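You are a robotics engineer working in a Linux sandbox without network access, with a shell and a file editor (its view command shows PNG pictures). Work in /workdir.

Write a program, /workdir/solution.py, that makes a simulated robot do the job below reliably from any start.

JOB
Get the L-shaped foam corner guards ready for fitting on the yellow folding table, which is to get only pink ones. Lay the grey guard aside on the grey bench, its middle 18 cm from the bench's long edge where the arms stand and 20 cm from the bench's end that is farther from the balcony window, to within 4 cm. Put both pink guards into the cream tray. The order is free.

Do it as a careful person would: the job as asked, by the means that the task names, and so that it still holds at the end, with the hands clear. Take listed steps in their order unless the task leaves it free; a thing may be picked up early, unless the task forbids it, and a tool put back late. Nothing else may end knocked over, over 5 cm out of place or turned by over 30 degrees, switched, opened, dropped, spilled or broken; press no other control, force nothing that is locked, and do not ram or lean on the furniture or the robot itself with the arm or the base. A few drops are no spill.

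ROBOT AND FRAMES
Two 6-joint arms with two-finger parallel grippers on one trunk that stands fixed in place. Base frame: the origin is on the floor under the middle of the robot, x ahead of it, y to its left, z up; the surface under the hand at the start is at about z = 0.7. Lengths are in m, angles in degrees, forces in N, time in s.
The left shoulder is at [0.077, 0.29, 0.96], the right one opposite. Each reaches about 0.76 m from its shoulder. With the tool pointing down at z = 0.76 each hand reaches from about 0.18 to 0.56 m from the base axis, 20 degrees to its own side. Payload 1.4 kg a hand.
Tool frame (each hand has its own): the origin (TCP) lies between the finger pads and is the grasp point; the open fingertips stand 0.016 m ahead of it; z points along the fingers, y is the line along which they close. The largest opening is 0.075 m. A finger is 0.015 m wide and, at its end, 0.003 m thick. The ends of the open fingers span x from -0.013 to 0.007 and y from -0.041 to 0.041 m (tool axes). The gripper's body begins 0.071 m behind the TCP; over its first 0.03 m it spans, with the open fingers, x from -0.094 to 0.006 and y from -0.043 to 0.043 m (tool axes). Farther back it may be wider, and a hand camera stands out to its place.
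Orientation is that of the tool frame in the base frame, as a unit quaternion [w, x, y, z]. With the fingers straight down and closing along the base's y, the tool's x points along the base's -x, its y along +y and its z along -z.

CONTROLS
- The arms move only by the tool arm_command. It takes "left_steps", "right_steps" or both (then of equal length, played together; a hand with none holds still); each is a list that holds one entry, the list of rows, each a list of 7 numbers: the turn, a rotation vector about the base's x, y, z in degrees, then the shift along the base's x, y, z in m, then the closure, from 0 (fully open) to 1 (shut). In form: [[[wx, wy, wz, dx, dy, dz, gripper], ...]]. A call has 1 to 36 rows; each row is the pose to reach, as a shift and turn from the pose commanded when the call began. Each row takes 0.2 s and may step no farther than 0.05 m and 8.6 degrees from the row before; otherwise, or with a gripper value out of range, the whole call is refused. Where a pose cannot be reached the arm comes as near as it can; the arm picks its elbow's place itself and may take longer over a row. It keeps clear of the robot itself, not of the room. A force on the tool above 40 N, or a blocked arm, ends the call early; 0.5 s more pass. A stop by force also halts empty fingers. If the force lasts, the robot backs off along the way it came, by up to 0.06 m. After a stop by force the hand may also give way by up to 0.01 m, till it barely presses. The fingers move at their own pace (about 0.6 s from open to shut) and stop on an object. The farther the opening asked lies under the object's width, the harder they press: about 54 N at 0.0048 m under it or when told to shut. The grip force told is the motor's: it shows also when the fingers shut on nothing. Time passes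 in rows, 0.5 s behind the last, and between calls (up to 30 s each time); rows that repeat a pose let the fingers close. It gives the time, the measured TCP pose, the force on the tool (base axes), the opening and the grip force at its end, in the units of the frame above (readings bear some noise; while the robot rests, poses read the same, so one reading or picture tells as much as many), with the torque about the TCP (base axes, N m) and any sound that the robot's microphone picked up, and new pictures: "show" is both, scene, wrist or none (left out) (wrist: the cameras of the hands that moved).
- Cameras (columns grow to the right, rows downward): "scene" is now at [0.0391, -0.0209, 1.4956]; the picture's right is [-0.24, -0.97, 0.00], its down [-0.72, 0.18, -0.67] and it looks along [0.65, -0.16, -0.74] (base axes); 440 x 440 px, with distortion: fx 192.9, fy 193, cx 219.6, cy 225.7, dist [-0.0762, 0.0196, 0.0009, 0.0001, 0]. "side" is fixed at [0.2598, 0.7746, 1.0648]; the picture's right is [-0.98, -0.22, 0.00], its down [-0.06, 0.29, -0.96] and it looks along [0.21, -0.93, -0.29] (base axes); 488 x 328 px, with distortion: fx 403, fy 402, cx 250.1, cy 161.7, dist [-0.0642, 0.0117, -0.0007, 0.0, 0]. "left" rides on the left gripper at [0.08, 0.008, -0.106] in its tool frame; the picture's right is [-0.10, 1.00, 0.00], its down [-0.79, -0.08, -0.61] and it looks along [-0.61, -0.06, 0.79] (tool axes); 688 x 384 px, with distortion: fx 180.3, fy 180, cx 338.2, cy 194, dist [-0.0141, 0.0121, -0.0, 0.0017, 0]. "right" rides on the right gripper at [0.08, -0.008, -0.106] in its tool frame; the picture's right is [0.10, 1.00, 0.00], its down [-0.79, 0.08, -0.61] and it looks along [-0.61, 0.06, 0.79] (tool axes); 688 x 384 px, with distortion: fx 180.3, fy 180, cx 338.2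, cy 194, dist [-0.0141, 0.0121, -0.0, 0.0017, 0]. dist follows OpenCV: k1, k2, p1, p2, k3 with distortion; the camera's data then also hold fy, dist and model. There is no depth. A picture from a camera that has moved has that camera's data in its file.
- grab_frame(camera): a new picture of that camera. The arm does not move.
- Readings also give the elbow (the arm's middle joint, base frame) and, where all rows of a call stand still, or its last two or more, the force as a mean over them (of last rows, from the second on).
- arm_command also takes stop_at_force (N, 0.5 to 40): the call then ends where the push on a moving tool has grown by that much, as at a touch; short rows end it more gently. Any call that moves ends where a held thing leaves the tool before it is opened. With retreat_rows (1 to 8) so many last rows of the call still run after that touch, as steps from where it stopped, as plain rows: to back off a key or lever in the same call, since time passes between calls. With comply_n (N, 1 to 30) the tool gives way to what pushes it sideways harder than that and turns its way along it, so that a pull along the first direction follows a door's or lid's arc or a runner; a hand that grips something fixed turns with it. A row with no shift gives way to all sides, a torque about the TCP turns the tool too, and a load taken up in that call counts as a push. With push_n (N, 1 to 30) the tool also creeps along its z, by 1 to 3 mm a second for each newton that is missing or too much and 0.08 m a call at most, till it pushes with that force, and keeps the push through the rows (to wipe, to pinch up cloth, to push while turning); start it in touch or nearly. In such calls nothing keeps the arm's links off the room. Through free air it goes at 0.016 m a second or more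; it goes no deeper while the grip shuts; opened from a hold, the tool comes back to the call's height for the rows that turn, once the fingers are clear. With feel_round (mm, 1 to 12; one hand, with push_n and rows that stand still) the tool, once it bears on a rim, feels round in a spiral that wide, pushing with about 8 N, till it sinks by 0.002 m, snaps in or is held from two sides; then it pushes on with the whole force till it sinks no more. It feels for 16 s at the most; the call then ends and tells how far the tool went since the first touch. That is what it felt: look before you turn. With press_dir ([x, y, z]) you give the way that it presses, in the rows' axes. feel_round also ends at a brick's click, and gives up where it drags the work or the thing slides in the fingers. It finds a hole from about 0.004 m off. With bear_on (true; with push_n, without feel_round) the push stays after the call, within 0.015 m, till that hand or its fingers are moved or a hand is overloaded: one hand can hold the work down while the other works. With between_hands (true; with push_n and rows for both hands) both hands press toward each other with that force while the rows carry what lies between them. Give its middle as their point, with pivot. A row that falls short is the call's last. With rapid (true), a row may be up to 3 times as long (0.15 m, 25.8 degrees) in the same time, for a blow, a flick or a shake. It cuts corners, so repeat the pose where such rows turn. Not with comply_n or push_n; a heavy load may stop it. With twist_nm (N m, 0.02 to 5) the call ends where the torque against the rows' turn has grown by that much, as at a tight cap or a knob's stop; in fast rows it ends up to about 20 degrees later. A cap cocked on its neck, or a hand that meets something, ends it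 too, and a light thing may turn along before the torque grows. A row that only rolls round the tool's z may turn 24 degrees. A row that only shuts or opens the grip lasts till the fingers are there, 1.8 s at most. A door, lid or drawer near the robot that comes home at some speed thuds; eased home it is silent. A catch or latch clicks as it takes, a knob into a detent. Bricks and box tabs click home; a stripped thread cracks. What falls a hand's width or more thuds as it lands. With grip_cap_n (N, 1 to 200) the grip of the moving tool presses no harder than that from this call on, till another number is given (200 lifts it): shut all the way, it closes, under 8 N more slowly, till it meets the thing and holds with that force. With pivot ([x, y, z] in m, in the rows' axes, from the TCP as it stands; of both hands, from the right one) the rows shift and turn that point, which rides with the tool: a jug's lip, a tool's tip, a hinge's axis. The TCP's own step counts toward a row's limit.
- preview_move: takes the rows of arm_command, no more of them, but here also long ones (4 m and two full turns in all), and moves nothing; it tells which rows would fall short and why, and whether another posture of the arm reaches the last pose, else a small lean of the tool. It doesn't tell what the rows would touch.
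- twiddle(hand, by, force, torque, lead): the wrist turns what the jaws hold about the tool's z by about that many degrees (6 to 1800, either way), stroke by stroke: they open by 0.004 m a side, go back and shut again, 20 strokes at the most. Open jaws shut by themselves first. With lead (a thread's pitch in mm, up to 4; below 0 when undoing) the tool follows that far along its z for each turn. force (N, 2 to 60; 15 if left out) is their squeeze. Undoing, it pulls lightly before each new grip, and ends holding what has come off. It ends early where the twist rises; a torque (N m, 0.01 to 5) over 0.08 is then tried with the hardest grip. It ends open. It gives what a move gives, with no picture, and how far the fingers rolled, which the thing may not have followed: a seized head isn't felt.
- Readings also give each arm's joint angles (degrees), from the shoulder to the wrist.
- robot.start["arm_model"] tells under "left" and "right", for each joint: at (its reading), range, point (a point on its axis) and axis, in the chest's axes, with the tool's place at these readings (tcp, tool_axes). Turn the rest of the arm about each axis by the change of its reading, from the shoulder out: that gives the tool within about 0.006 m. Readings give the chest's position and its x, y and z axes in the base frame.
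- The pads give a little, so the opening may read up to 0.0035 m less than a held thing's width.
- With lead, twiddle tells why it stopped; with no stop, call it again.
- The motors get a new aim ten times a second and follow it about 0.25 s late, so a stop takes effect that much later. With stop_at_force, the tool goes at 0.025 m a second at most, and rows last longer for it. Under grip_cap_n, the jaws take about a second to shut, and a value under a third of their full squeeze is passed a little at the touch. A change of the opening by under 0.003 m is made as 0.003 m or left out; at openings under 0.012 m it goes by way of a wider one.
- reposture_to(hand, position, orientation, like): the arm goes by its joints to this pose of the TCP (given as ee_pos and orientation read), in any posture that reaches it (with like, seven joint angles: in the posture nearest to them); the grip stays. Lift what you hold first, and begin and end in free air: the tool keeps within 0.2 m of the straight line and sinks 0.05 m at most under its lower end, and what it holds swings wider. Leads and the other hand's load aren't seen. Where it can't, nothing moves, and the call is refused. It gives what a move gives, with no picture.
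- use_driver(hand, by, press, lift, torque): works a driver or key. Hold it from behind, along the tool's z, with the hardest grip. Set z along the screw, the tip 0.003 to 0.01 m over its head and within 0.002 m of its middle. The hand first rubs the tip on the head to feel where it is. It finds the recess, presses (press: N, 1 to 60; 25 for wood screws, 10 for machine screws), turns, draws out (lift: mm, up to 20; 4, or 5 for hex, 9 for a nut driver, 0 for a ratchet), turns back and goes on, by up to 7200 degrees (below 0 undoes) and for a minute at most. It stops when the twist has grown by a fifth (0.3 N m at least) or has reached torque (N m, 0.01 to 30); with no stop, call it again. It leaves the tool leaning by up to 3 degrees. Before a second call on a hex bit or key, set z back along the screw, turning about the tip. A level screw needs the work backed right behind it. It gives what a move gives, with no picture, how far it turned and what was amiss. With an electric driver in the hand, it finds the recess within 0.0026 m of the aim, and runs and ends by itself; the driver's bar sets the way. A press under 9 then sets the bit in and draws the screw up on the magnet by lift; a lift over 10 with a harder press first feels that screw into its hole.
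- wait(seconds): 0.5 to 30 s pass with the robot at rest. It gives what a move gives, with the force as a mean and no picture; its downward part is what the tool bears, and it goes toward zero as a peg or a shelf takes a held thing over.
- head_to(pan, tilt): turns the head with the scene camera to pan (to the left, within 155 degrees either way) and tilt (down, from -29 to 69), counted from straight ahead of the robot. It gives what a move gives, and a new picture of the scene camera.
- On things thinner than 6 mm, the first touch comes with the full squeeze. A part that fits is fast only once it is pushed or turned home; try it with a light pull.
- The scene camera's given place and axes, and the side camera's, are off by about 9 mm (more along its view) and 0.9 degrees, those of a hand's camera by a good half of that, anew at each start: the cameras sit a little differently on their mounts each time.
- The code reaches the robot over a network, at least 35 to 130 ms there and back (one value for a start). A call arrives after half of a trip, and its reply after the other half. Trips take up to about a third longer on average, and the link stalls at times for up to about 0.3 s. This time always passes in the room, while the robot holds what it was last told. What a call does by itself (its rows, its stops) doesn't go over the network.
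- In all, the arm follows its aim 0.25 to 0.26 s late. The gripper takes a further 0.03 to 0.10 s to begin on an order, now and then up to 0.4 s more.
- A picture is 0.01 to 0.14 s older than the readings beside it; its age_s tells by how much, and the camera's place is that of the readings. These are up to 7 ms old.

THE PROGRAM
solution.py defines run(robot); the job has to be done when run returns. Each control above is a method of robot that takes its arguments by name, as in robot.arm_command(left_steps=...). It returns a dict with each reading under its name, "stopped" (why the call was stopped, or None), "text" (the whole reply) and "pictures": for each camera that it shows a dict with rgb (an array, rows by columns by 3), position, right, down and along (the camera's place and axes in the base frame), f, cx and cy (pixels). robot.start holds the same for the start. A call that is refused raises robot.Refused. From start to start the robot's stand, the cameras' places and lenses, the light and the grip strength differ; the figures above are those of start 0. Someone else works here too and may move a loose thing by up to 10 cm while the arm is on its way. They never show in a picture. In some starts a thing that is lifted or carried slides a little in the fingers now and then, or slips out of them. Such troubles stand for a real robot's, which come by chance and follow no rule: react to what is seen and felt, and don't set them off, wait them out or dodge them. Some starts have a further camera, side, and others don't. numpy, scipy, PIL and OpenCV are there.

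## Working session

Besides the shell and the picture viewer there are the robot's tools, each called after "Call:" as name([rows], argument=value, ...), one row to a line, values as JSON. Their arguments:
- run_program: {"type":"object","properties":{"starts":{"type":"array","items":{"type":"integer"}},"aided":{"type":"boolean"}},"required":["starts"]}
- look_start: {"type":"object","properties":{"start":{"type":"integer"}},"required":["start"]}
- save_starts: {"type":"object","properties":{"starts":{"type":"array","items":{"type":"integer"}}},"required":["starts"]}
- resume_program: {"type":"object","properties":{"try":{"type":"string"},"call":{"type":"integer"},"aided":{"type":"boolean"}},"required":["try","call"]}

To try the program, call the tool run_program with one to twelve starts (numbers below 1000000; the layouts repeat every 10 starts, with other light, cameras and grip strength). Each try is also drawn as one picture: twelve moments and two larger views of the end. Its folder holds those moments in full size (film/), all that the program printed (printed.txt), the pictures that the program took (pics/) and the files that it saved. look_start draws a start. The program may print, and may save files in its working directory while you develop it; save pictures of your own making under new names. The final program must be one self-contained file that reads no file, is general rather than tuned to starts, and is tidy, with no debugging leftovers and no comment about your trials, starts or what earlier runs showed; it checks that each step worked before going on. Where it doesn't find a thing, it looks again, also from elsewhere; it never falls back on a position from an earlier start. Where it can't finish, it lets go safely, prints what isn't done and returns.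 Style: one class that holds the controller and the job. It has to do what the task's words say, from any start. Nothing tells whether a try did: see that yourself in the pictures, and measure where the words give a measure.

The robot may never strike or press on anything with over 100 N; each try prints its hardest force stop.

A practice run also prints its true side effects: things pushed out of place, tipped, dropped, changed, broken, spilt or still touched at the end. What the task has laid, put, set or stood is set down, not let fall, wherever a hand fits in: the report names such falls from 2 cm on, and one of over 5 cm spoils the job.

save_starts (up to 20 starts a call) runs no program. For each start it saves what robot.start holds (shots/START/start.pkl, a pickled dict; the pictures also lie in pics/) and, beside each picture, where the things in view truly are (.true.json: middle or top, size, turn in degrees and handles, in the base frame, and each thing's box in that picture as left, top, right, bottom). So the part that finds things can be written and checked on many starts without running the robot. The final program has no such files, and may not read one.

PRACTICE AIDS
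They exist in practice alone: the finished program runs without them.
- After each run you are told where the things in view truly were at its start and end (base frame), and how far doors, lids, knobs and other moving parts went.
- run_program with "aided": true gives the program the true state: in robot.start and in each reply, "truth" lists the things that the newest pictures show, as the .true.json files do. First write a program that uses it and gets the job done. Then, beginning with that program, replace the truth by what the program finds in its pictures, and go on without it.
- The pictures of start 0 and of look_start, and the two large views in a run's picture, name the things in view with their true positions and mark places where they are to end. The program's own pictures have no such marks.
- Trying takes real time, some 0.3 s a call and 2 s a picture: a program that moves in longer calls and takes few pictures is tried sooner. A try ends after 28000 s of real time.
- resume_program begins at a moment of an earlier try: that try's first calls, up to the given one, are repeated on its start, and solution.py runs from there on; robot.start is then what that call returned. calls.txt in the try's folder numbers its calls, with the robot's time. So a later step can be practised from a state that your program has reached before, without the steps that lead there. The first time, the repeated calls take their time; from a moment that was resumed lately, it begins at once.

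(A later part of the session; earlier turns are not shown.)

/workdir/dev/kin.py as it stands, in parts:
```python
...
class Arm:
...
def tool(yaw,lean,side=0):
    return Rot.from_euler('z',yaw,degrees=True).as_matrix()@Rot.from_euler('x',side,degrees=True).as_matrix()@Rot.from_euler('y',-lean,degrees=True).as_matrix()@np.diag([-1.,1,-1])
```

```bash
cd /workdir; cat dev/kin.py > solution.py; cat >> solution.py <<'EOF'
import pickle
np.set_printoptions(precision=4,suppress=True,linewidth=160)
class X:
    def __init__(s,robot):
        s.r=robot; s.last=robot.start; s.log=[('start',dict(robot.start))]; s.g={'left':0,'right':0}
        s.arm={h:Arm(robot.start,h) for h in s.g}; s.truth=robot.start['truth']
    def note(s,tag,r):
        s.log.append((tag,dict(r)))
        if 'left_ee_pos' in r: s.last=r
        return r
    def pose(s,h):
        w,x,y,z=s.last[h+'_orientation']; return np.array(s.last[h+'_ee_pos']),Rot.from_quat([x,y,z,w]).as_matrix()
    def rows(s,h,p,R,step):
        p0,R0=s.pose(h); d=p-p0; w=np.degrees(Rot.from_matrix(R@R0.T).as_rotvec())
        n=int(max(1,np.ceil(np.linalg.norm(d)/step),np.ceil(np.linalg.norm(w)/7)))
        return [[*map(float,w*i/n),*map(float,d*i/n),s.g[h]] for i in range(1,n+1)]
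    def move(s,tag,h,p,R,step=0.04,**k):
        p=np.array(p,float)
        rows=s.rows(h,p,R,step); rows.append(rows[-1])
        r=s.note(tag,s.r.arm_command(**{h+'_steps':[rows]},**k))
        p1,R1=s.pose(h)
        print(tag,h,'t',r['t'],'err',p1-p,np.degrees(Rot.from_matrix(R1@R.T).as_rotvec()).round(1),'F',r[h+'_force'],'open',r[h+'_opening'],r[h+'_grip_force'],r['stopped'])
        return r
    def grip(s,tag,h,g,**k):
        s.g[h]=g
        r=s.note(tag,s.r.arm_command(**{h+'_steps':[[[0,0,0,0,0,0,g]]*3]},**k))
        print(tag,h,'t',r['t'],r[h+'_ee_pos'],'F',r[h+'_force'],'open',r[h+'_opening'],r[h+'_grip_force'],r['stopped'])
    def park(s,h):
        sg=1 if h=='left' else -1
        s.move('park',h,[0.22,sg*0.55,0.95],tool(sg*55,15))
    def carry(s,h,c,sg,dest,lean,dyaw=0):
        a=np.array([1,sg,0])/2**.5; n=np.array([1,-sg,0])/2**.5
        g=np.array([c[0]-0.033,c[1],c[2]+0.007])+0.052*a+0.014*n
        R=tool(45*sg,lean); up=np.array([0,0,1.])
        s.g[h]=0.15
        s.move('high',h,g+0.13*up-0.04*a,R,show='wrist')
        s.move('pre',h,g+0.06*up-0.02*a,R,show='wrist')
        s.move('pre2',h,g+0.06*up-0.02*a,R,show='both')
        s.move('down',h,g,R,0.015)
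        s.move('down2',h,g,R,0.015,show='wrist')
        s.note('side',s.r.grab_frame(camera='side'))
        s.grip('shut',h,1,grip_cap_n=12,show='wrist')
        s.note('side',s.r.grab_frame(camera='side'))
        s.move('lift',h,g+0.055*up,R,0.02,show='both')
        s.note('side',s.r.grab_frame(camera='side'))
        Z=Rot.from_euler('z',dyaw,degrees=True).as_matrix()
        t=np.array(dest)+Z@(g-c); R=Z@R
        s.move('over',h,t+0.055*up,R,0.03,show='wrist')
        s.move('set',h,t+0.003*up,R,0.015)
        s.move('set2',h,t,R,0.015,show='wrist')
        s.grip('open',h,0.3,show='wrist')
        s.move('off',h,t+0.07*up-0.03*Z@a,R,0.02,show='both')
def run(robot):
    x=X(robot)
    try:
        print(x.truth)
        x.park('left'); x.park('right')
        for pan,tilt in ((0,55),(-30,52),(20,55)):
            r=x.note('head',robot.head_to(pan=pan,tilt=tilt))
        print(r['text']); print(r.keys())
        r=x.note('head',robot.head_to(pan=-8,tilt=55))
        T=r['truth']; T=T['things'] if isinstance(T,dict) else T
        grey=[np.array(t['centre']) for t in T if t['name'].startswith('spare')][0]
        pink=sorted([np.array(t['centre']) for t in T if t['name']=='corner guard'],key=lambda c:c[1])
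        tray=[np.array(t['centre']) for t in T if t['name']=='guard tray'][0]
        b=[t for t in T if t['name']=='grey bench'][0]
        goal=[b['top'][0]-0.145+0.18,b['top'][1]-0.605+0.2,0.717]
        x.carry('right',grey,1,goal,25,-20); x.park('right')
        x.carry('left',pink[0],-1,tray+[-0.035,-0.03,0.002],30)
        x.carry('left',pink[1],-1,tray+[0.035,0.035,0.002],30)
        x.park('left')
        x.note('head',robot.head_to(pan=-8,tilt=55))
        print(robot.preview_move(left_steps=[[[0,0,0,0.3,0,0,0],[0,0,0,0.6,0,0,0]]]))
    finally:
        pickle.dump(x.log,open('log.pkl','wb'))
EOF
```

```text
(no output)
```

Call:
run_program(starts=[0], aided=true)

```text
start 0: the program ran to its end; ended at 87 s after 55 calls; force stops 0; side effects: none; picture: runs/003_start0/film.png
truly, at the start (base frame, m): spare corner guard middle [0.512, -0.08, 0.719], turned -90.0 degrees; grey bench top [0.465, 0.105, 0.7], turned -90.0 degrees; corner guard middle [0.492, 0.12, 0.717], turned -90.0 degrees; guard tray middle [0.49, -0.08, 0.717], turned -90.0 degrees; corner guard middle [0.512, 0.28, 0.717], turned -90.0 degrees
truly, at the end (base frame, m): spare corner guard middle [0.497, -0.302, 0.717], turned -111.0 degrees; grey bench top [0.465, 0.105, 0.7], turned -90.0 degrees; corner guard middle [0.459, -0.08, 0.719], turned -83.0 degrees; guard tray middle [0.492, -0.077, 0.717], turned -89.0 degrees; corner guard middle [0.525, -0.029, 0.719], turned -93.0 degrees
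truly, parts that move: spray bottle trigger turns from 0 (shut) to 20 (open) degrees: -0 at the start, -0 to -0 on the way, -0 at the end; inner table legs turns from 0 (shut) to 60 (open) degrees: -0 at the start, -0 to -0 on the way, -0 at the end
0.052 0.1 None
off left t 59.1 err [-0.002   0.0028 -0.0166] [1.2 1.1 0.1] F [4.8, -5.7, -1.7] open 0.052 0.1 None
high left t 62.1 err [-0.0009 -0.0006  0.007 ] [-0.2 -0.3  0.3] F [-3.5, -0.1, -0.7] open 0.0641 0.1 None
pre left t 63.2 err [0.0025 0.0008 0.005 ] [-0.6 -0.7 -0.2] F [-5.2, -0.3, 2.0] open 0.0641 0.0 None
pre2 left t 64.2 err [-0.0004 -0.0002 -0.0011] [-0.2  0.3 -0.4] F [-1.7, 1.3, 0.8] open 0.0641 0.1 None
down left t 66.0 err [-0.0021  0.0007  0.0009] [0.2 0.3 0.1] F [-5.5, 0.8, 3.4] open 0.0639 0.0 None
down2 left t 67.0 err [-0.0017  0.0005  0.0008] [0.1 0.4 0.2] F [-5.8, 1.5, 4.5] open 0.0639 0.1 None
shut left t 70.4 [0.5291, 0.2543, 0.7241] F [-5.1, -0.1, 3.8] open 0.0279 10.6 None
lift left t 72.4 err [-0.0052 -0.0005 -0.0122] [-0.1  1.6 -0. ] F [-0.8, -0.5, -1.9] open 0.0236 8.1 None
over left t 75.4 err [ 0.0035 -0.0001  0.0128] [-0.4 -1.2 -0.8] F [-13.3, 9.8, 0.1] open 0.0236 7.4 None
set left t 77.7 err [ 0.0007 -0.      0.0009] [ 0.  -0.1  0.3] F [-2.9, 2.5, 2.0] open 0.0224 10.6 None
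set2 left t 78.7 err [ 0.0022 -0.0017  0.0042] [-0.3 -0.5  0.3] F [0.4, -0.1, 1.2] open 0.0223 9.9 None
open left t 80.1 [0.5412, -0.0751, 0.7294] F [-1.2, 2.0, 1.6] open 0.0524 0.1 None
off left t 81.6 err [-0.0056  0.0036 -0.0188] [1.1 1.5 0.1] F [5.8, -4.9, -1.3] open 0.0524 0.1 None
park left t 86.0 err [ 0.0036 -0.0017  0.0061] [ 0.8 -0.9 -0.2] F [-1.9, -3.5, -2.0] open 0.0524 0.0 None
{'stopped': None, 'text': 'left hand would fall short: row 1, 2 (row 1: joint 4 at its end (1 is at the shoulder); short by 0.031 m and 0.0 degrees; no clear posture reaches the last pose from here)', 'left hand would fall short': 'row 1, 2 (row 1: joint 4 at its end (1 is at the shoulder); short by 0.031 m and 0.0 degrees; no clear posture reaches the last pose from here)', 'truth': [{'name': 'spare corner guard', 'centre': [0.497, -0.302, 0.717], 'size': [0.093, 0.034, 0.066], 'yaw': -111.0, 'tilt': 90, 'foot_top_z': [0.7, 0.734]}, {'name': 'grey bench', 'top': [0.465, 0.105, 0.7], 'size': [1.21, 0.29], 'yaw': -90.0}, {'name': 'corner guard', 'centre': [0.459, -0.08, 0.719], 'size': [0.093, 0.034, 0.066], 'yaw': -83.0, 'tilt': 90, 'foot_top_z': [0.702, 0.736]}, {'name': 'guard tray', 'centre': [0.492, -0.077, 0.717], 'size': [0.19, 0.17, 0.035], 'yaw': -89.0, 'tilt': 0, 'foot_top_z': [0.7, 0.735]}, {'name': 'corner guard', 'centre': [0.525, -0.029, 0.719], 'size': [0.093, 0.034, 0.066], 'yaw': -93.0, 'tilt': 90, 'foot_top_z': [0.702, 0.736]}], 'pictures': {}}
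```

```bash
cd /workdir; ls runs/003_start0 runs/003_start0/pics | head -30; cut -c1-220 runs/003_start0/printed.txt
```

```text
runs/003_start0:
calls.txt
film
film.png
log.pkl
pics
printed.txt
solution.py

runs/003_start0/pics:
000_left.json
000_left.png
000_right.json
000_right.png
000_scene.json
000_scene.png
000_side.json
000_side.png
004_scene.json
004_scene.png
005_scene.json
005_scene.png
006_scene.json
006_scene.png
007_scene.json
007_scene.png
008_right.json
008_right.png
009_right.json
009_right.png
[{'name': 'spare corner guard', 'centre': [0.512, -0.08, 0.719], 'size': [0.093, 0.034, 0.066], 'yaw': -90.0, 'tilt': 90, 'foot_top_z': [0.702, 0.736]}, {'name': 'grey bench', 'top': [0.465, 0.105, 0.7], 'size': [1.21, 0
park left t 3.0 err [-0.0031 -0.0007  0.    ] [0.2 0.3 0.3] F [-1.2, -2.9, -0.9] open 0.075 0.0 None
park right t 6.1 err [-0.0024  0.0027 -0.0014] [-0.   0.4 -0.2] F [-3.2, 2.8, -2.1] open 0.075 0.1 None
t: 10.4
left_ee_pos: [0.2171, 0.5496, 0.9503]
left_orientation: [0.114, -0.46, 0.878, 0.063]
left_force: [-0.4, -4.0, -1.4]
left_wrist_torque: [0.05, 0.05, 0.01]
left_opening: 0.075
left_grip_force: 0.1
left_joint angles: [-57.6, 1.0, 0.0, 109.6, 54.3, 89.8, -2.3]
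left_elbow: [0.073, 0.321, 1.2239]
right_ee_pos: [0.2178, -0.5475, 0.9487]
right_orientation: [0.114, 0.459, 0.879, -0.062]
right_force: [-1.6, 3.1, -1.0]
right_wrist_torque: [-0.01, 0.01, -0.02]
right_opening: 0.075
right_grip_force: 0.0
right_joint angles: [-57.4, 0.9, 0.0, 110.1, 54.2, 89.6, -2.2]
right_elbow: [0.073, -0.32, 1.2241]
chest position: [0.0, 0.0001, 0.96]
chest axes: [[1.0, 0.0, 0.0], [0.0, 1.0, 0.0], [0.0, 0.0, 1.0]]
head pan, tilt: [20.1, 55.0]
dict_keys(['stopped', 'text', 't', 'left_ee_pos', 'left_orientation', 'left_force', 'left_wrist_torque', 'left_opening', 'left_grip_force', 'left_joint angles', 'left_elbow', 'right_ee_pos', 'right_orientation', 'right_f
high right t 15.6 err [ 0.0027 -0.004   0.0042] [ 0.3 -0.2 -0.4] F [-7.1, -3.7, -0.7] open 0.0639 0.1 None
pre right t 16.8 err [-0.0033 -0.0007 -0.0019] [-0.2  0.7  0.7] F [-5.0, -2.6, 0.9] open 0.0639 0.1 None
pre2 right t 17.8 err [ 0.0008  0.0004 -0.0003] [ 0.  -0.1  0.2] F [-3.6, -2.8, -0.5] open 0.0639 0.0 None
down right t 19.6 err [0.0011 0.0006 0.0027] [ 0.2 -0.2  0.2] F [-2.8, -2.1, 1.8] open 0.0639 0.0 None
down2 right t 20.6 err [0.003  0.0025 0.0021] [ 0.2 -0.6 -0.3] F [1.1, 0.2, 1.4] open 0.0639 0.0 None
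shut right t 23.8 [0.5281, -0.0517, 0.7272] F [-2.4, -1.6, 3.2] open 0.0296 11.9 None
lift right t 25.2 err [-0.0037 -0.0016 -0.0128] [-0.5  0.7 -0.4] F [-0.3, 1.0, -2.0] open 0.0252 6.7 None
over right t 27.7 err [-0.0014  0.0005  0.0016] [-0.   0.1 -0. ] F [3.8, 0.0, -1.3] open 0.0228 8.4 None
set right t 29.3 err [0.005  0.0012 0.0122] [-0.  -0.9  0.2] F [-0.1, -0.1, 1.1] open 0.0228 8.6 None
set2 right t 30.5 err [ 0.0012  0.0003 -0.0005] [ 0.  -0.5 -0. ] F [1.1, -0.8, 1.4] open 0.0226 8.1 None
open right t 31.8 [0.5222, -0.279, 0.7223] F [-4.1, 0.2, 3.2] open 0.0525 0.0 None
off right t 33.4 err [ 0.0006  0.0001 -0.0075] [0.1 0.5 0. ] F [4.4, 1.0, -3.0] open 0.0525 0.1 None
park right t 36.6 err [-0.0032  0.0008  0.0032] [-0.2 -0.4  0.3] F [-2.2, 1.7, -2.2] open 0.0525 0.0 None
high left t 40.4 err [0.002  0.0011 0.0018] [-0.2 -0.4  0.2] F [-4.6, 2.0, -0.1] open 0.0639 0.0 None
pre left t 41.6 err [-0.0025  0.0009 -0.0003] [ 0.   0.6 -0.6] F [-3.8, 2.5, 2.3] open 0.0639 0.1 None
pre2 left t 42.5 err [ 0.0016 -0.0005  0.0005] [-0.3 -0.  -0.3] F [-4.8, 2.1, 1.7] open 0.0639 0.0 None
down left t 44.3 err [ 0.0007 -0.0009  0.0021] [ 0.1 -0.  -0. ] F [-3.6, 2.2, 1.5] open 0.0639 0.1 None
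down2 left t 45.3 err [ 0.0011 -0.0005  0.0015] [ 0.2 -0.2  0.2] F [-3.0, 1.9, 4.2] open 0.0639 0.1 None
shut left t 49.0 [0.5096, 0.092, 0.7252] F [0.9, 0.6, 2.0] open 0.0274 8.1 None
lift left t 50.4 err [-0.0034  0.0011 -0.0115] [0.3 1.1 0. ] F [0.9, -1.3, -1.2] open 0.024 8.2 None
over left t 53.4 err [ 0.0005 -0.0028  0.0107] [-0.9 -0.8 -0.7] F [-5.1, 7.0, -0.5] open 0.0223 9.5 None
set left t 55.1 err [-0.0023  0.0001  0.0006] [ 0.3  0.3 -0. ] F [-9.4, 11.1, 2.1] open 0.0219 8.9 None
set2 left t 56.1 err [ 0.0028 -0.0025  0.0044] [-0.4 -0.3  0.1] F [-2.0, 0.1, 1.1] open 0.0221 8.6 None
open left t 57.5 [0.4719, -0.1388, 0.7294] F [-5.2, 4.4, 3.1] open 0.052 0.1 None
off left t 59.1 err [-0.002   0.0028 -0.0166] [1.2 1.1 0.1] F [4.8, -5.7, -1.7] open 0.052 0.1 None
high left t 62.1 err [-0.0009 -0.0006  0.007 ] [-0.2 -0.3  0.3] F [-3.5, -0.1, -0.7] open 0.0641 0.1 None
pre left t 63.2 err [0.0025 0.0008 0.005 ] [-0.6 -0.7 -0.2] F [-5.2, -0.3, 2.0] open 0.0641 0.0 None
pre2 left t 64.2 err [-0.0004 -0.0002 -0.0011] [-0.2  0.3 -0.4] F [-1.7, 1.3, 0.8] open 0.0641 0.1 None
down left t 66.0 err [-0.0021  0.0007  0.0009] [0.2 0.3 0.1] F [-5.5, 0.8, 3.4] open 0.0639 0.0 None
down2 left t 67.0 err [-0.0017  0.0005  0.0008] [0.1 0.4 0.2] F [-5.8, 1.5, 4.5] open 0.0639 0.1 None
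shut left t 70.4 [0.5291, 0.2543, 0.7241] F [-5.1, -0.1, 3.8] open 0.0279 10.6 None
lift left t 72.4 err [-0.0052 -0.0005 -0.0122] [-0.1  1.6 -0. ] F [-0.8, -0.5, -1.9] open 0.0236 8.1 None
over left t 75.4 err [ 0.0035 -0.0001  0.0128] [-0.4 -1.2 -0.8] F [-13.3, 9.8, 0.1] open 0.0236 7.4 None
set left t 77.7 err [ 0.0007 -0.      0.0009] [ 0.  -0.1  0.3] F [-2.9, 2.5, 2.0] open 0.0224 10.6 None
set2 left t 78.7 err [ 0.0022 -0.0017  0.0042] [-0.3 -0.5  0.3] F [0.4, -0.1, 1.2] open 0.0223 9.9 None
open left t 80.1 [0.5412, -0.0751, 0.7294] F [-1.2, 2.0, 1.6] open 0.0524 0.1 None
off left t 81.6 err [-0.0056  0.0036 -0.0188] [1.1 1.5 0.1] F [5.8, -4.9, -1.3] open 0.0524 0.1 None
park left t 86.0 err [ 0.0036 -0.0017  0.0061] [ 0.8 -0.9 -0.2] F [-1.9, -3.5, -2.0] open 0.0524 0.0 None
{'stopped': None, 'text': 'left hand would fall short: row 1, 2 (row 1: joint 4 at its end (1 is at the shoulder); short by 0.031 m and 0.0 degrees; no clear posture reaches the last pose from here)', 'left hand would fa
```

View /workdir/runs/003_start0/film.png

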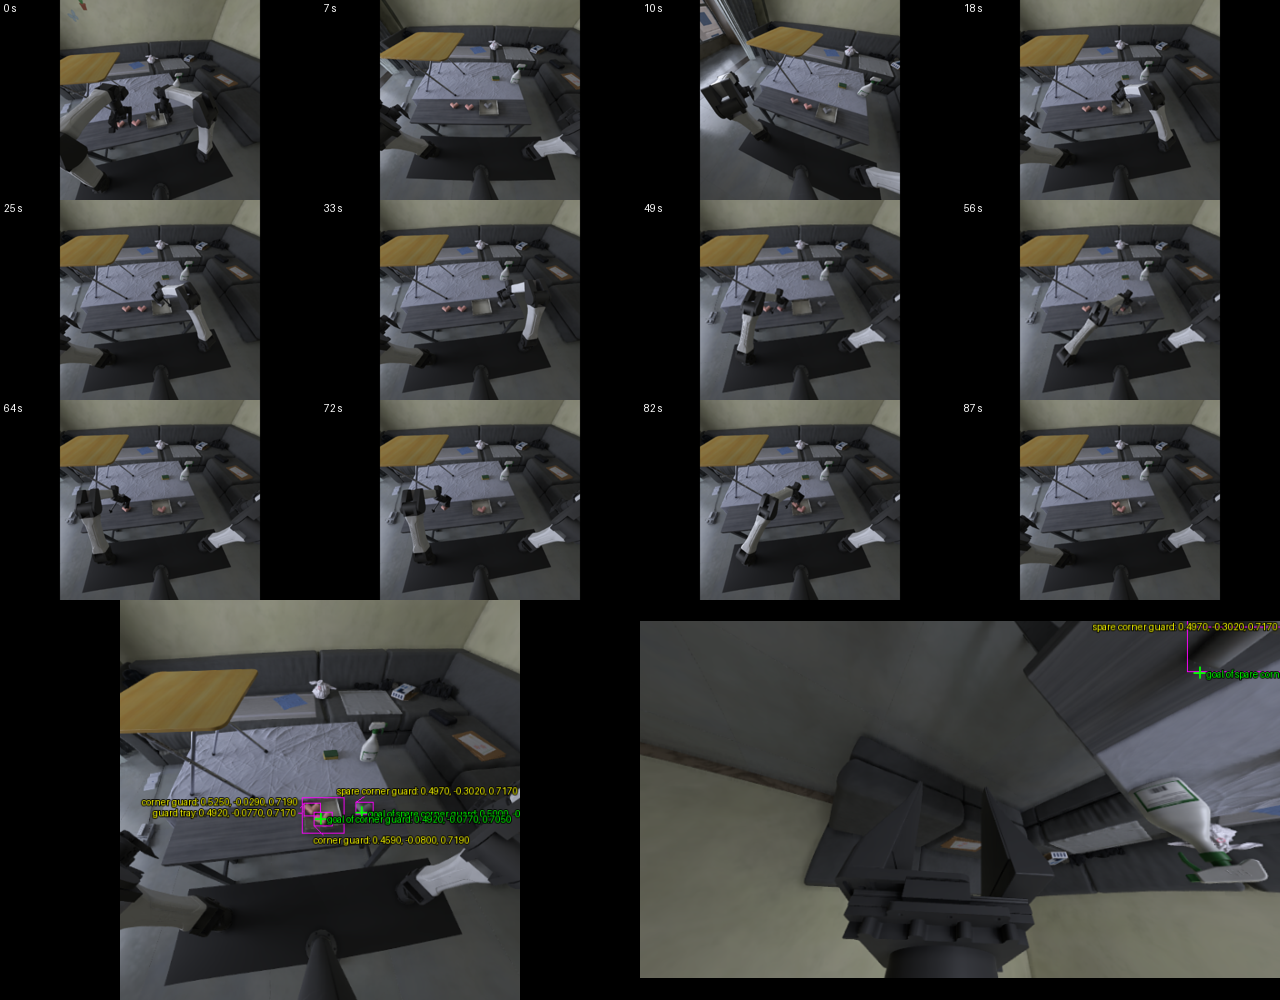

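```bash
cd /workdir; cat > dev/sheet.py <<'EOF'
import pickle,sys,numpy as np,cv2
def sheet(ims,cols,out,scale=1.0):
    ims=[(t,cv2.resize(i,None,fx=scale,fy=scale,interpolation=cv2.INTER_CUBIC if scale>1 else cv2.INTER_AREA)) for t,i in ims]
    h=max(i.shape[0] for t,i in ims);w=max(i.shape[1] for t,i in ims)
    S=np.zeros((h*((len(ims)+cols-1)//cols),w*cols,3),np.uint8)
    for k,(t,i) in enumerate(ims):
        i=np.ascontiguousarray(i if i.ndim==3 else np.dstack([i]*3)).copy(); cv2.putText(i,str(t),(3,14),0,0.5,(255,255,0),1)
        S[(k//cols)*h:(k//cols)*h+i.shape[0],(k%cols)*w:(k%cols)*w+i.shape[1]]=i
    cv2.imwrite(out,S[...,::-1])
EOF
cat > dev/t2.py <<'EOF'
import sys; sys.path.insert(0,'dev')
from sheet import *
L=pickle.load(open('runs/003_start0/log.pkl','rb'))
ims=[(f'{i} {t}',p['rgb'][60:300,190:490]) for i,(t,r) in enumerate(L) for c,p in r['pictures'].items() if c in('left','right') and t not in('start','pre')]
sheet(ims[:18],5,'view/a.png',1.3)
ims=[(f'{i} {t}',p['rgb'][90:290,110:330]) for i,(t,r) in enumerate(L) for c,p in r['pictures'].items() if c in('side',) and t not in('start','pre')]
sheet(ims,3,'view/b.png',2)
for i,(t,r) in enumerate(L):
    print(i,t,[(x['centre'],x['yaw'],x['tilt'],x['foot_top_z']) for x in r['truth'] if 'corner' in x['name']][:3]) if t in('shut','lift','over','set2','open','off') else 0
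EOF
python3 dev/t2.py
```

```text
13 shut [([0.507, -0.077, 0.72], -93.0, 93, [0.699, 0.741]), ([0.492, 0.12, 0.717], -90.0, 90, [0.7, 0.734]), ([0.512, 0.28, 0.717], -90.0, 90, [0.7, 0.734])]
15 lift [([0.5, -0.08, 0.761], -93.0, 92, [0.741, 0.782]), ([0.492, 0.12, 0.717], -90.0, 90, [0.7, 0.734]), ([0.512, 0.28, 0.717], -90.0, 90, [0.7, 0.734])]
17 over [([0.493, -0.3, 0.776], -113.0, 97, [0.751, 0.801]), ([0.492, 0.12, 0.717], -90.0, 90, [0.7, 0.734]), ([0.512, 0.28, 0.717], -90.0, 90, [0.7, 0.734])]
19 set2 [([0.496, -0.3, 0.72], -113.0, 97, [0.694, 0.746]), ([0.492, 0.12, 0.717], -90.0, 90, [0.7, 0.734]), ([0.512, 0.28, 0.717], -90.0, 90, [0.7, 0.734])]
20 open [([0.497, -0.302, 0.717], -111.0, 90, [0.7, 0.734]), ([0.492, 0.12, 0.717], -90.0, 90, [0.7, 0.734]), ([0.512, 0.28, 0.717], -90.0, 90, [0.7, 0.734])]
21 off [([0.497, -0.302, 0.717], -111.0, 90, [0.7, 0.734]), ([0.492, 0.12, 0.717], -90.0, 90, [0.7, 0.734]), ([0.512, 0.28, 0.717], -90.0, 90, [0.7, 0.734])]
29 shut [([0.497, -0.302, 0.717], -111.0, 90, [0.7, 0.734]), ([0.498, 0.128, 0.718], -91.0, 92, [0.698, 0.738]), ([0.512, 0.28, 0.717], -90.0, 90, [0.7, 0.734])]
31 lift [([0.497, -0.302, 0.717], -111.0, 90, [0.7, 0.734]), ([0.491, 0.129, 0.76], -91.0, 90, [0.741, 0.779]), ([0.512, 0.28, 0.717], -90.0, 90, [0.7, 0.734])]
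33 over [([0.497, -0.302, 0.717], -111.0, 90, [0.7, 0.734]), ([0.462, -0.096, 0.782], -92.0, 96, [0.758, 0.806]), ([0.512, 0.28, 0.717], -90.0, 90, [0.7, 0.734])]
35 set2 [([0.497, -0.302, 0.717], -111.0, 90, [0.7, 0.734]), ([0.463, -0.096, 0.722], -91.0, 97, [0.696, 0.748]), ([0.512, 0.28, 0.717], -90.0, 90, [0.7, 0.734])]
36 open [([0.497, -0.302, 0.717], -111.0, 90, [0.7, 0.734]), ([0.465, -0.095, 0.719], -92.0, 90, [0.702, 0.736]), ([0.512, 0.28, 0.717], -90.0, 90, [0.7, 0.734])]
37 off [([0.497, -0.302, 0.717], -111.0, 90, [0.7, 0.734]), ([0.456, -0.083, 0.719], -84.0, 90, [0.702, 0.736]), ([0.512, 0.28, 0.717], -90.0, 90, [0.7, 0.734])]
44 shut [([0.497, -0.302, 0.717], -111.0, 90, [0.7, 0.734]), ([0.456, -0.083, 0.719], -84.0, 90, [0.702, 0.736]), ([0.515, 0.283, 0.718], -90.0, 92, [0.699, 0.737])]
46 lift [([0.497, -0.302, 0.717], -111.0, 90, [0.7, 0.734]), ([0.456, -0.083, 0.719], -84.0, 90, [0.702, 0.736]), ([0.506, 0.281, 0.76], -90.0, 89, [0.742, 0.779])]
48 over [([0.497, -0.302, 0.717], -111.0, 90, [0.7, 0.734]), ([0.456, -0.083, 0.719], -84.0, 90, [0.702, 0.736]), ([0.521, -0.023, 0.772], -91.0, 90, [0.75, 0.793])]
50 set2 [([0.497, -0.302, 0.717], -111.0, 90, [0.7, 0.734]), ([0.457, -0.083, 0.719], -84.0, 90, [0.702, 0.736]), ([0.528, -0.029, 0.722], -90.0, 93, [0.7, 0.745])]
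51 open [([0.497, -0.302, 0.717], -111.0, 90, [0.7, 0.734]), ([0.46, -0.081, 0.719], -84.0, 90, [0.702, 0.736]), ([0.532, -0.032, 0.719], -92.0, 90, [0.702, 0.736])]
52 off [([0.497, -0.302, 0.717], -111.0, 90, [0.7, 0.734]), ([0.459, -0.08, 0.719], -83.0, 90, [0.702, 0.736]), ([0.525, -0.029, 0.719], -93.0, 90, [0.702, 0.736])]
```

View /workdir/view/a.png

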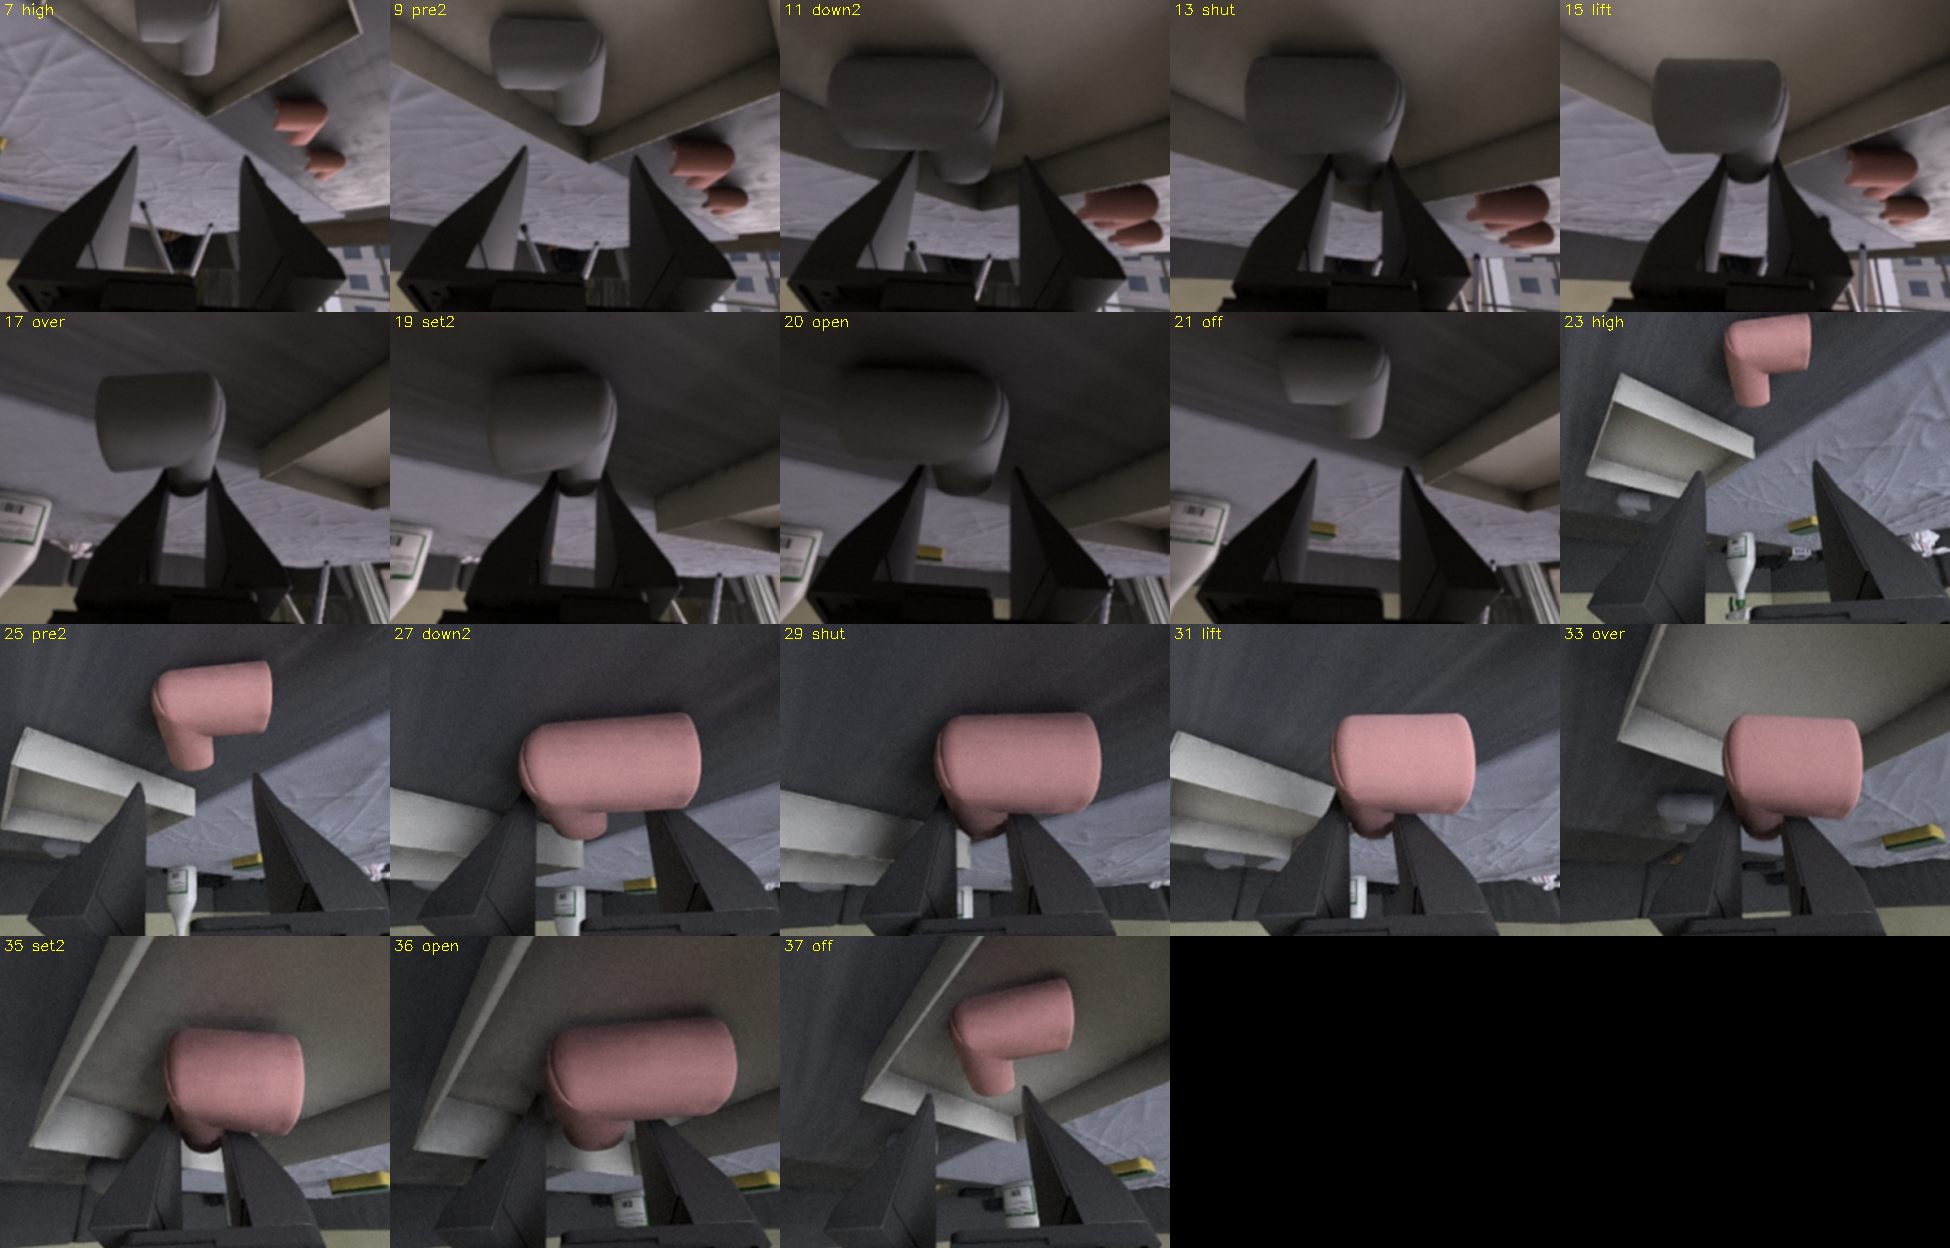

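View /workdir/view/b.png

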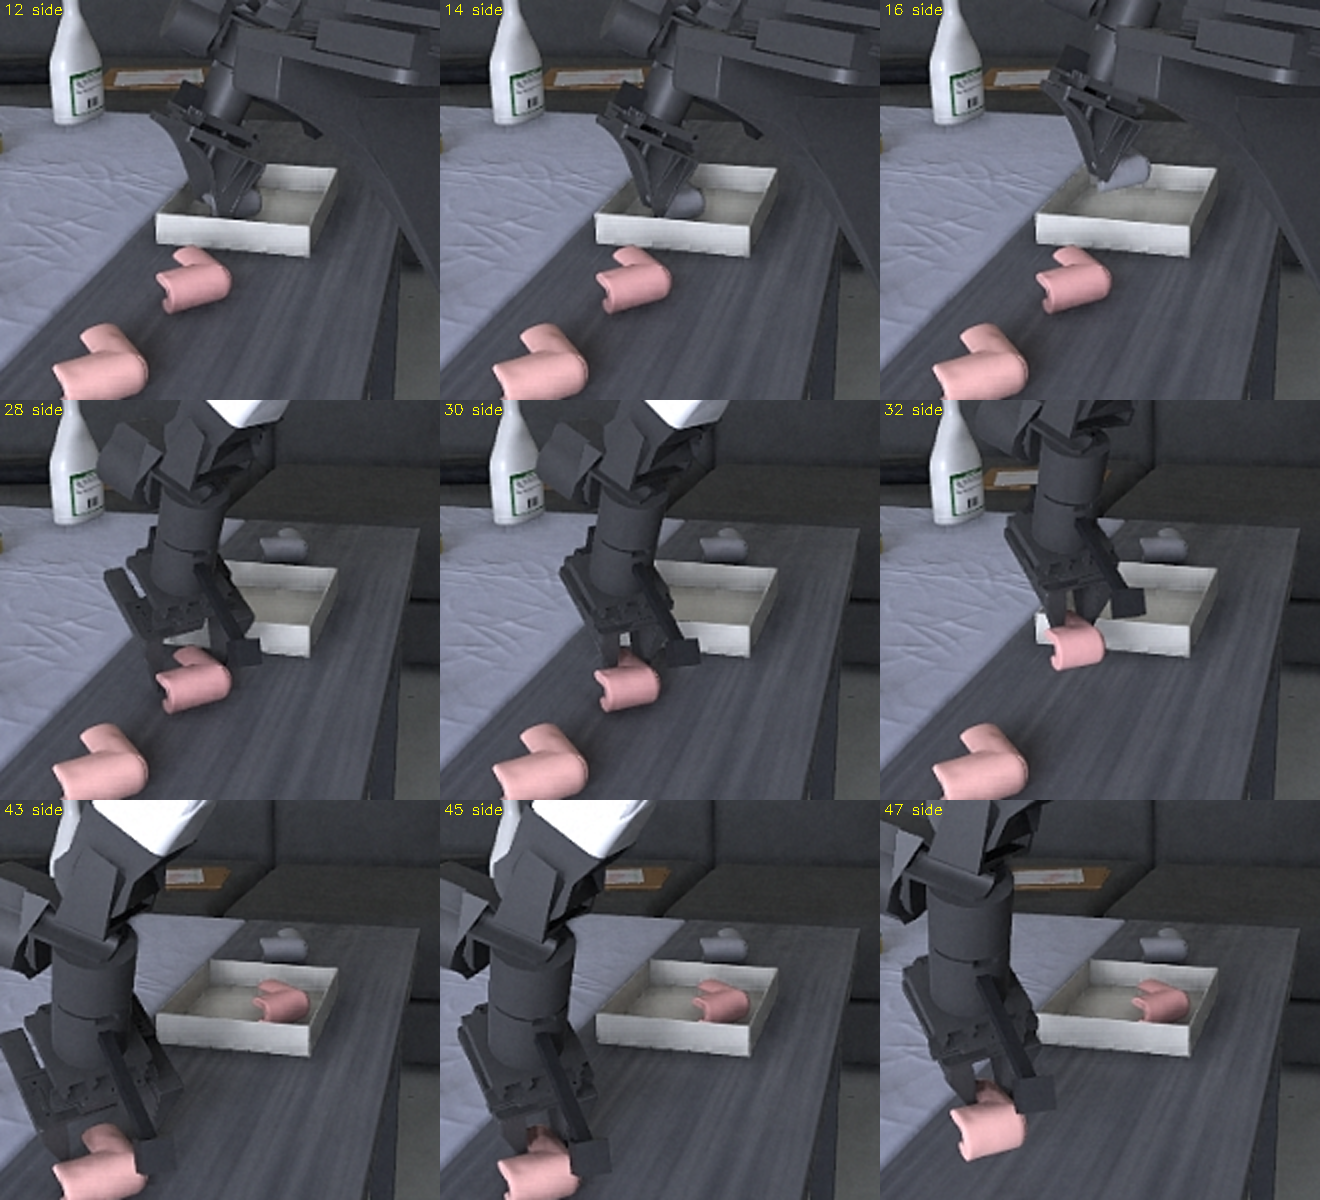

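```bash
cd /workdir; cat > dev/t3.py <<'EOF'
import sys; sys.path.insert(0,'dev')
from sheet import *
from kin import *
from scipy.optimize import least_squares
from scipy import ndimage as ni
import json,glob
np.set_printoptions(precision=4,suppress=True,linewidth=160)
def proj(p,X,dw=np.zeros(3),dt=np.zeros(3),piv=None):
    R=np.array([p['right'],p['down'],p['along']]).T; o=np.array(p['position'])
    if piv is None: piv=o
    D=Rot.from_rotvec(dw).as_matrix(); R=D@R; o=piv+D@(o-piv)+dt
    c=(X-o)@R; n=c[:,:2]/c[:,2:]; k1,k2,p1,p2,k3=p['dist']; r2=(n**2).sum(1); x,y=n.T
    s=1+k1*r2+k2*r2**2
    return np.c_[(x*s+2*p1*x*y+p2*(r2+2*x*x))*p['f']+p['cx'],(y*s+p1*(r2+2*y*y)+2*p2*x*y)*p['fy']+p['cy']]
ANG=np.radians(np.arange(0,360,30))
def legs(par,c,yaw):
    apex,L=par[:2]; prof=np.c_[0.014+par[2:14]*np.cos(ANG),par[2:14]*np.sin(ANG)]
    out=[]; Z=Rot.from_euler('z',yaw+90,degrees=True).as_matrix()
    for sg in (1,-1):
        a=np.array([1,sg,0])/2**.5; n=np.array([1,-sg,0])/2**.5
        b=np.array([apex,0,0])+prof[:,:1]*n+prof[:,1:]*[0,0,1]
        P=np.r_[b+np.maximum(prof[:,:1],par[14])*a,b+L*a]
        out.append(P@Z.T+c)
    return out
def sd(poly,pts):
    h=cv2.convexHull(poly.astype(np.float32),clockwise=False,returnPoints=False).ravel(); P=poly[h]; E=np.roll(P,-1,0)-P
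    N=np.c_[E[:,1],-E[:,0]]/np.linalg.norm(E,axis=1)[:,None]
    return ((pts[:,None]-P)*N).sum(2).max(1)
def contour(p,uv):
    im=p['rgb'].astype(np.float32); u=ni.gaussian_filter((im[...,0]-im[...,1]),0.7); v=ni.gaussian_filter(im.sum(2),0.7)
    r=u/(v+20); k=4
    r=cv2.resize(r,None,fx=k,fy=k,interpolation=cv2.INTER_CUBIC); u=cv2.resize(u,None,fx=k,fy=k,interpolation=cv2.INTER_CUBIC)
    l,n=ni.label(r>0.05); cs=np.array(ni.center_of_mass(r>0.05,l,range(1,n+1)))[:,::-1]/k; ar=np.bincount(l.ravel())[1:]
    dd=np.linalg.norm(cs-uv,axis=1)+1000*(ar<1500); m=l==1+np.argmin(dd)
    loc=ni.maximum_filter(u*m,15); m2=(u>0.5*loc)&ni.binary_dilation(m,iterations=6)&(loc>0)
    c=max(cv2.findContours(m2.astype(np.uint8),0,1)[0],key=len)[:,0]
    return ((c+0.5)/k-0.5)[::6]
if __name__=='__main__':
  V=[]
  L=pickle.load(open('runs/003_start0/log.pkl','rb'))
  for i,k in ((23,0),(24,0),(25,0),(38,1),(39,1),(40,1)):
    t,r=L[i]; p=r['pictures']['left']; c=np.array([[0.492,0.12,0.717],[0.512,0.28,0.717]][k])
    V.append((p,c,contour(p,proj(p,c[None])[0]),np.array(r['left_ee_pos']),f'{i}{t}'))
  for s in (0,4,5,7,8,9,11):
    d=pickle.load(open(f'shots/{s}/start.pkl','rb')); p=d['pictures']['side']
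    for t in json.load(open(f'shots/{s}/pics/000_side.true.json'))['things']:
        if t['name']=='corner guard':
            c=np.array(t['centre']); b=t['box']; V.append((p,c,contour(p,np.array([b[0]+b[2],b[1]+b[3]])/2),c,f'side{s}'))
  par0=np.r_[-0.033,0.066,np.full(12,0.016),0.003]
  def res(x):
    par=x[:15]; R=[(par[2:14]-(np.roll(par[2:14],1)+np.roll(par[2:14],-1))/2)*300]
    P=np.vstack(legs(par,np.zeros(3),-90)); R.append(np.r_[P.max(0)-[0.033,0.0465,0.017],P.min(0)+[0.033,0.0465,0.017]]*6000)
    for j,(p,c,pts,piv,nm) in enumerate(V):
        e=x[15+6*j:21+6*j]
        d=np.minimum(*[sd(proj(p,P,e[:3],e[3:],piv),pts) for P in legs(par,c,-90)])
        R+= [d*(30/len(d))**.5,e[:3]/(0.06 if nm[0]!='s' else 0.015),e[3:]/(0.008 if nm[0]!='s' else 0.015)]
    return np.concatenate(R)
  x=np.r_[par0,np.zeros(6*len(V))]
  for j,(p,c,pts,piv,nm) in enumerate(V):
    f=lambda e: np.r_[np.vstack([proj(p,P,np.zeros(3),e,piv) for P in legs(par0,c,-90)]).mean(0)-pts.mean(0),e*100]
    x[18+6*j:21+6*j]=least_squares(f,np.zeros(3)).x
  s=least_squares(res,x,loss='soft_l1',x_scale=0.01,diff_step=None,max_nfev=40); x=s.x; print(x[:15],s.cost)
  print(np.c_[0.014+x[2:14]*np.cos(ANG),x[2:14]*np.sin(ANG)].round(4).tolist())
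  ims=[]
  for j,(p,c,pts,piv,nm) in enumerate(V):
    e=x[15+6*j:21+6*j]; print(nm,np.degrees(e[:3]).round(1),e[3:]*1000)
    m=pts.mean(0).astype(int); im=cv2.warpAffine(p['rgb'],np.array([[3,0,-3*m[0]+180],[0,3,-3*m[1]+150.]]),(360,300),flags=cv2.INTER_CUBIC)
    for P in legs(x[:15],c,-90): cv2.polylines(im,[cv2.convexHull(((proj(p,P,e[:3],e[3:],piv)-m)*3+[180,150]).round().astype(np.int32))],True,(0,255,0),1)
    ims.append((nm,im))
  sheet(ims[:15],5,'view/a.png')
EOF
time python3 dev/t3.py
```

```text
[-0.0347  0.0625  0.011   0.0204  0.0197  0.0166  0.0158  0.0166  0.0172  0.0187  0.0194  0.017   0.0103  0.0085  0.0065] 186.17699662501226
[[0.025, 0.0], [0.0316, 0.0102], [0.0238, 0.017], [0.014, 0.0166], [0.0061, 0.0137], [-0.0004, 0.0083], [-0.0032, 0.0], [-0.0022, -0.0094], [0.0043, -0.0168], [0.014, -0.017], [0.0192, -0.009], [0.0213, -0.0042]]
23high [ 0. -0.  0.] [ -8.2164   3.6574 -19.2866]
24pre [ 0.1  0.  -0. ] [ -2.7455   3.4236 -17.8155]
25pre2 [ 0.1  0.  -0. ] [ -2.6899   3.719  -17.4129]
38high [-0.1 -0.   0.1] [ -9.4626  -9.4926 -17.7406]
39pre [-0.1  0.   0.1] [ -3.233   -5.926  -16.2667]
40pre2 [-0.1  0.   0.1] [ -3.7385  -6.2655 -16.3482]
side0 [ 0. -0. -0.] [ 1.1038  4.2762 -1.9178]
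side0 [ 0. -0. -0.] [ 0.4623  3.2703 -0.3586]
side4 [-0. -0. -0.] [ 1.0049 -1.9597  5.8671]
side4 [-0. -0.  0.] [ 1.3094 -2.5163  4.7086]
side5 [-0.  0.  0.] [-8.6694 -9.2405 -0.3774]
side5 [-0.  0.  0.] [-8.5663 -8.577  -1.16  ]
side7 [-0.  0. -0.] [ 3.6972  3.294  -3.4038]
side7 [-0.  0. -0.] [ 1.7875  1.2835 -0.661 ]
side8 [0. 0. 0.] [ 2.2662 -2.0446 -1.9631]
side8 [0. 0. 0.] [ 3.8321 -2.0322 -2.6704]
side9 [0. 0. 0.] [-1.103  -4.5428 -3.5208]
side9 [0. 0. 0.] [-0.1326 -4.2735 -3.896 ]
side11 [-0. -0. -0.] [  5.2409  -4.1006 -11.7854]
side11 [-0. -0. -0.] [  5.6107  -3.9935 -12.6967]
real	0m29.516s
user	0m32.451s
sys	0m0.871s
```

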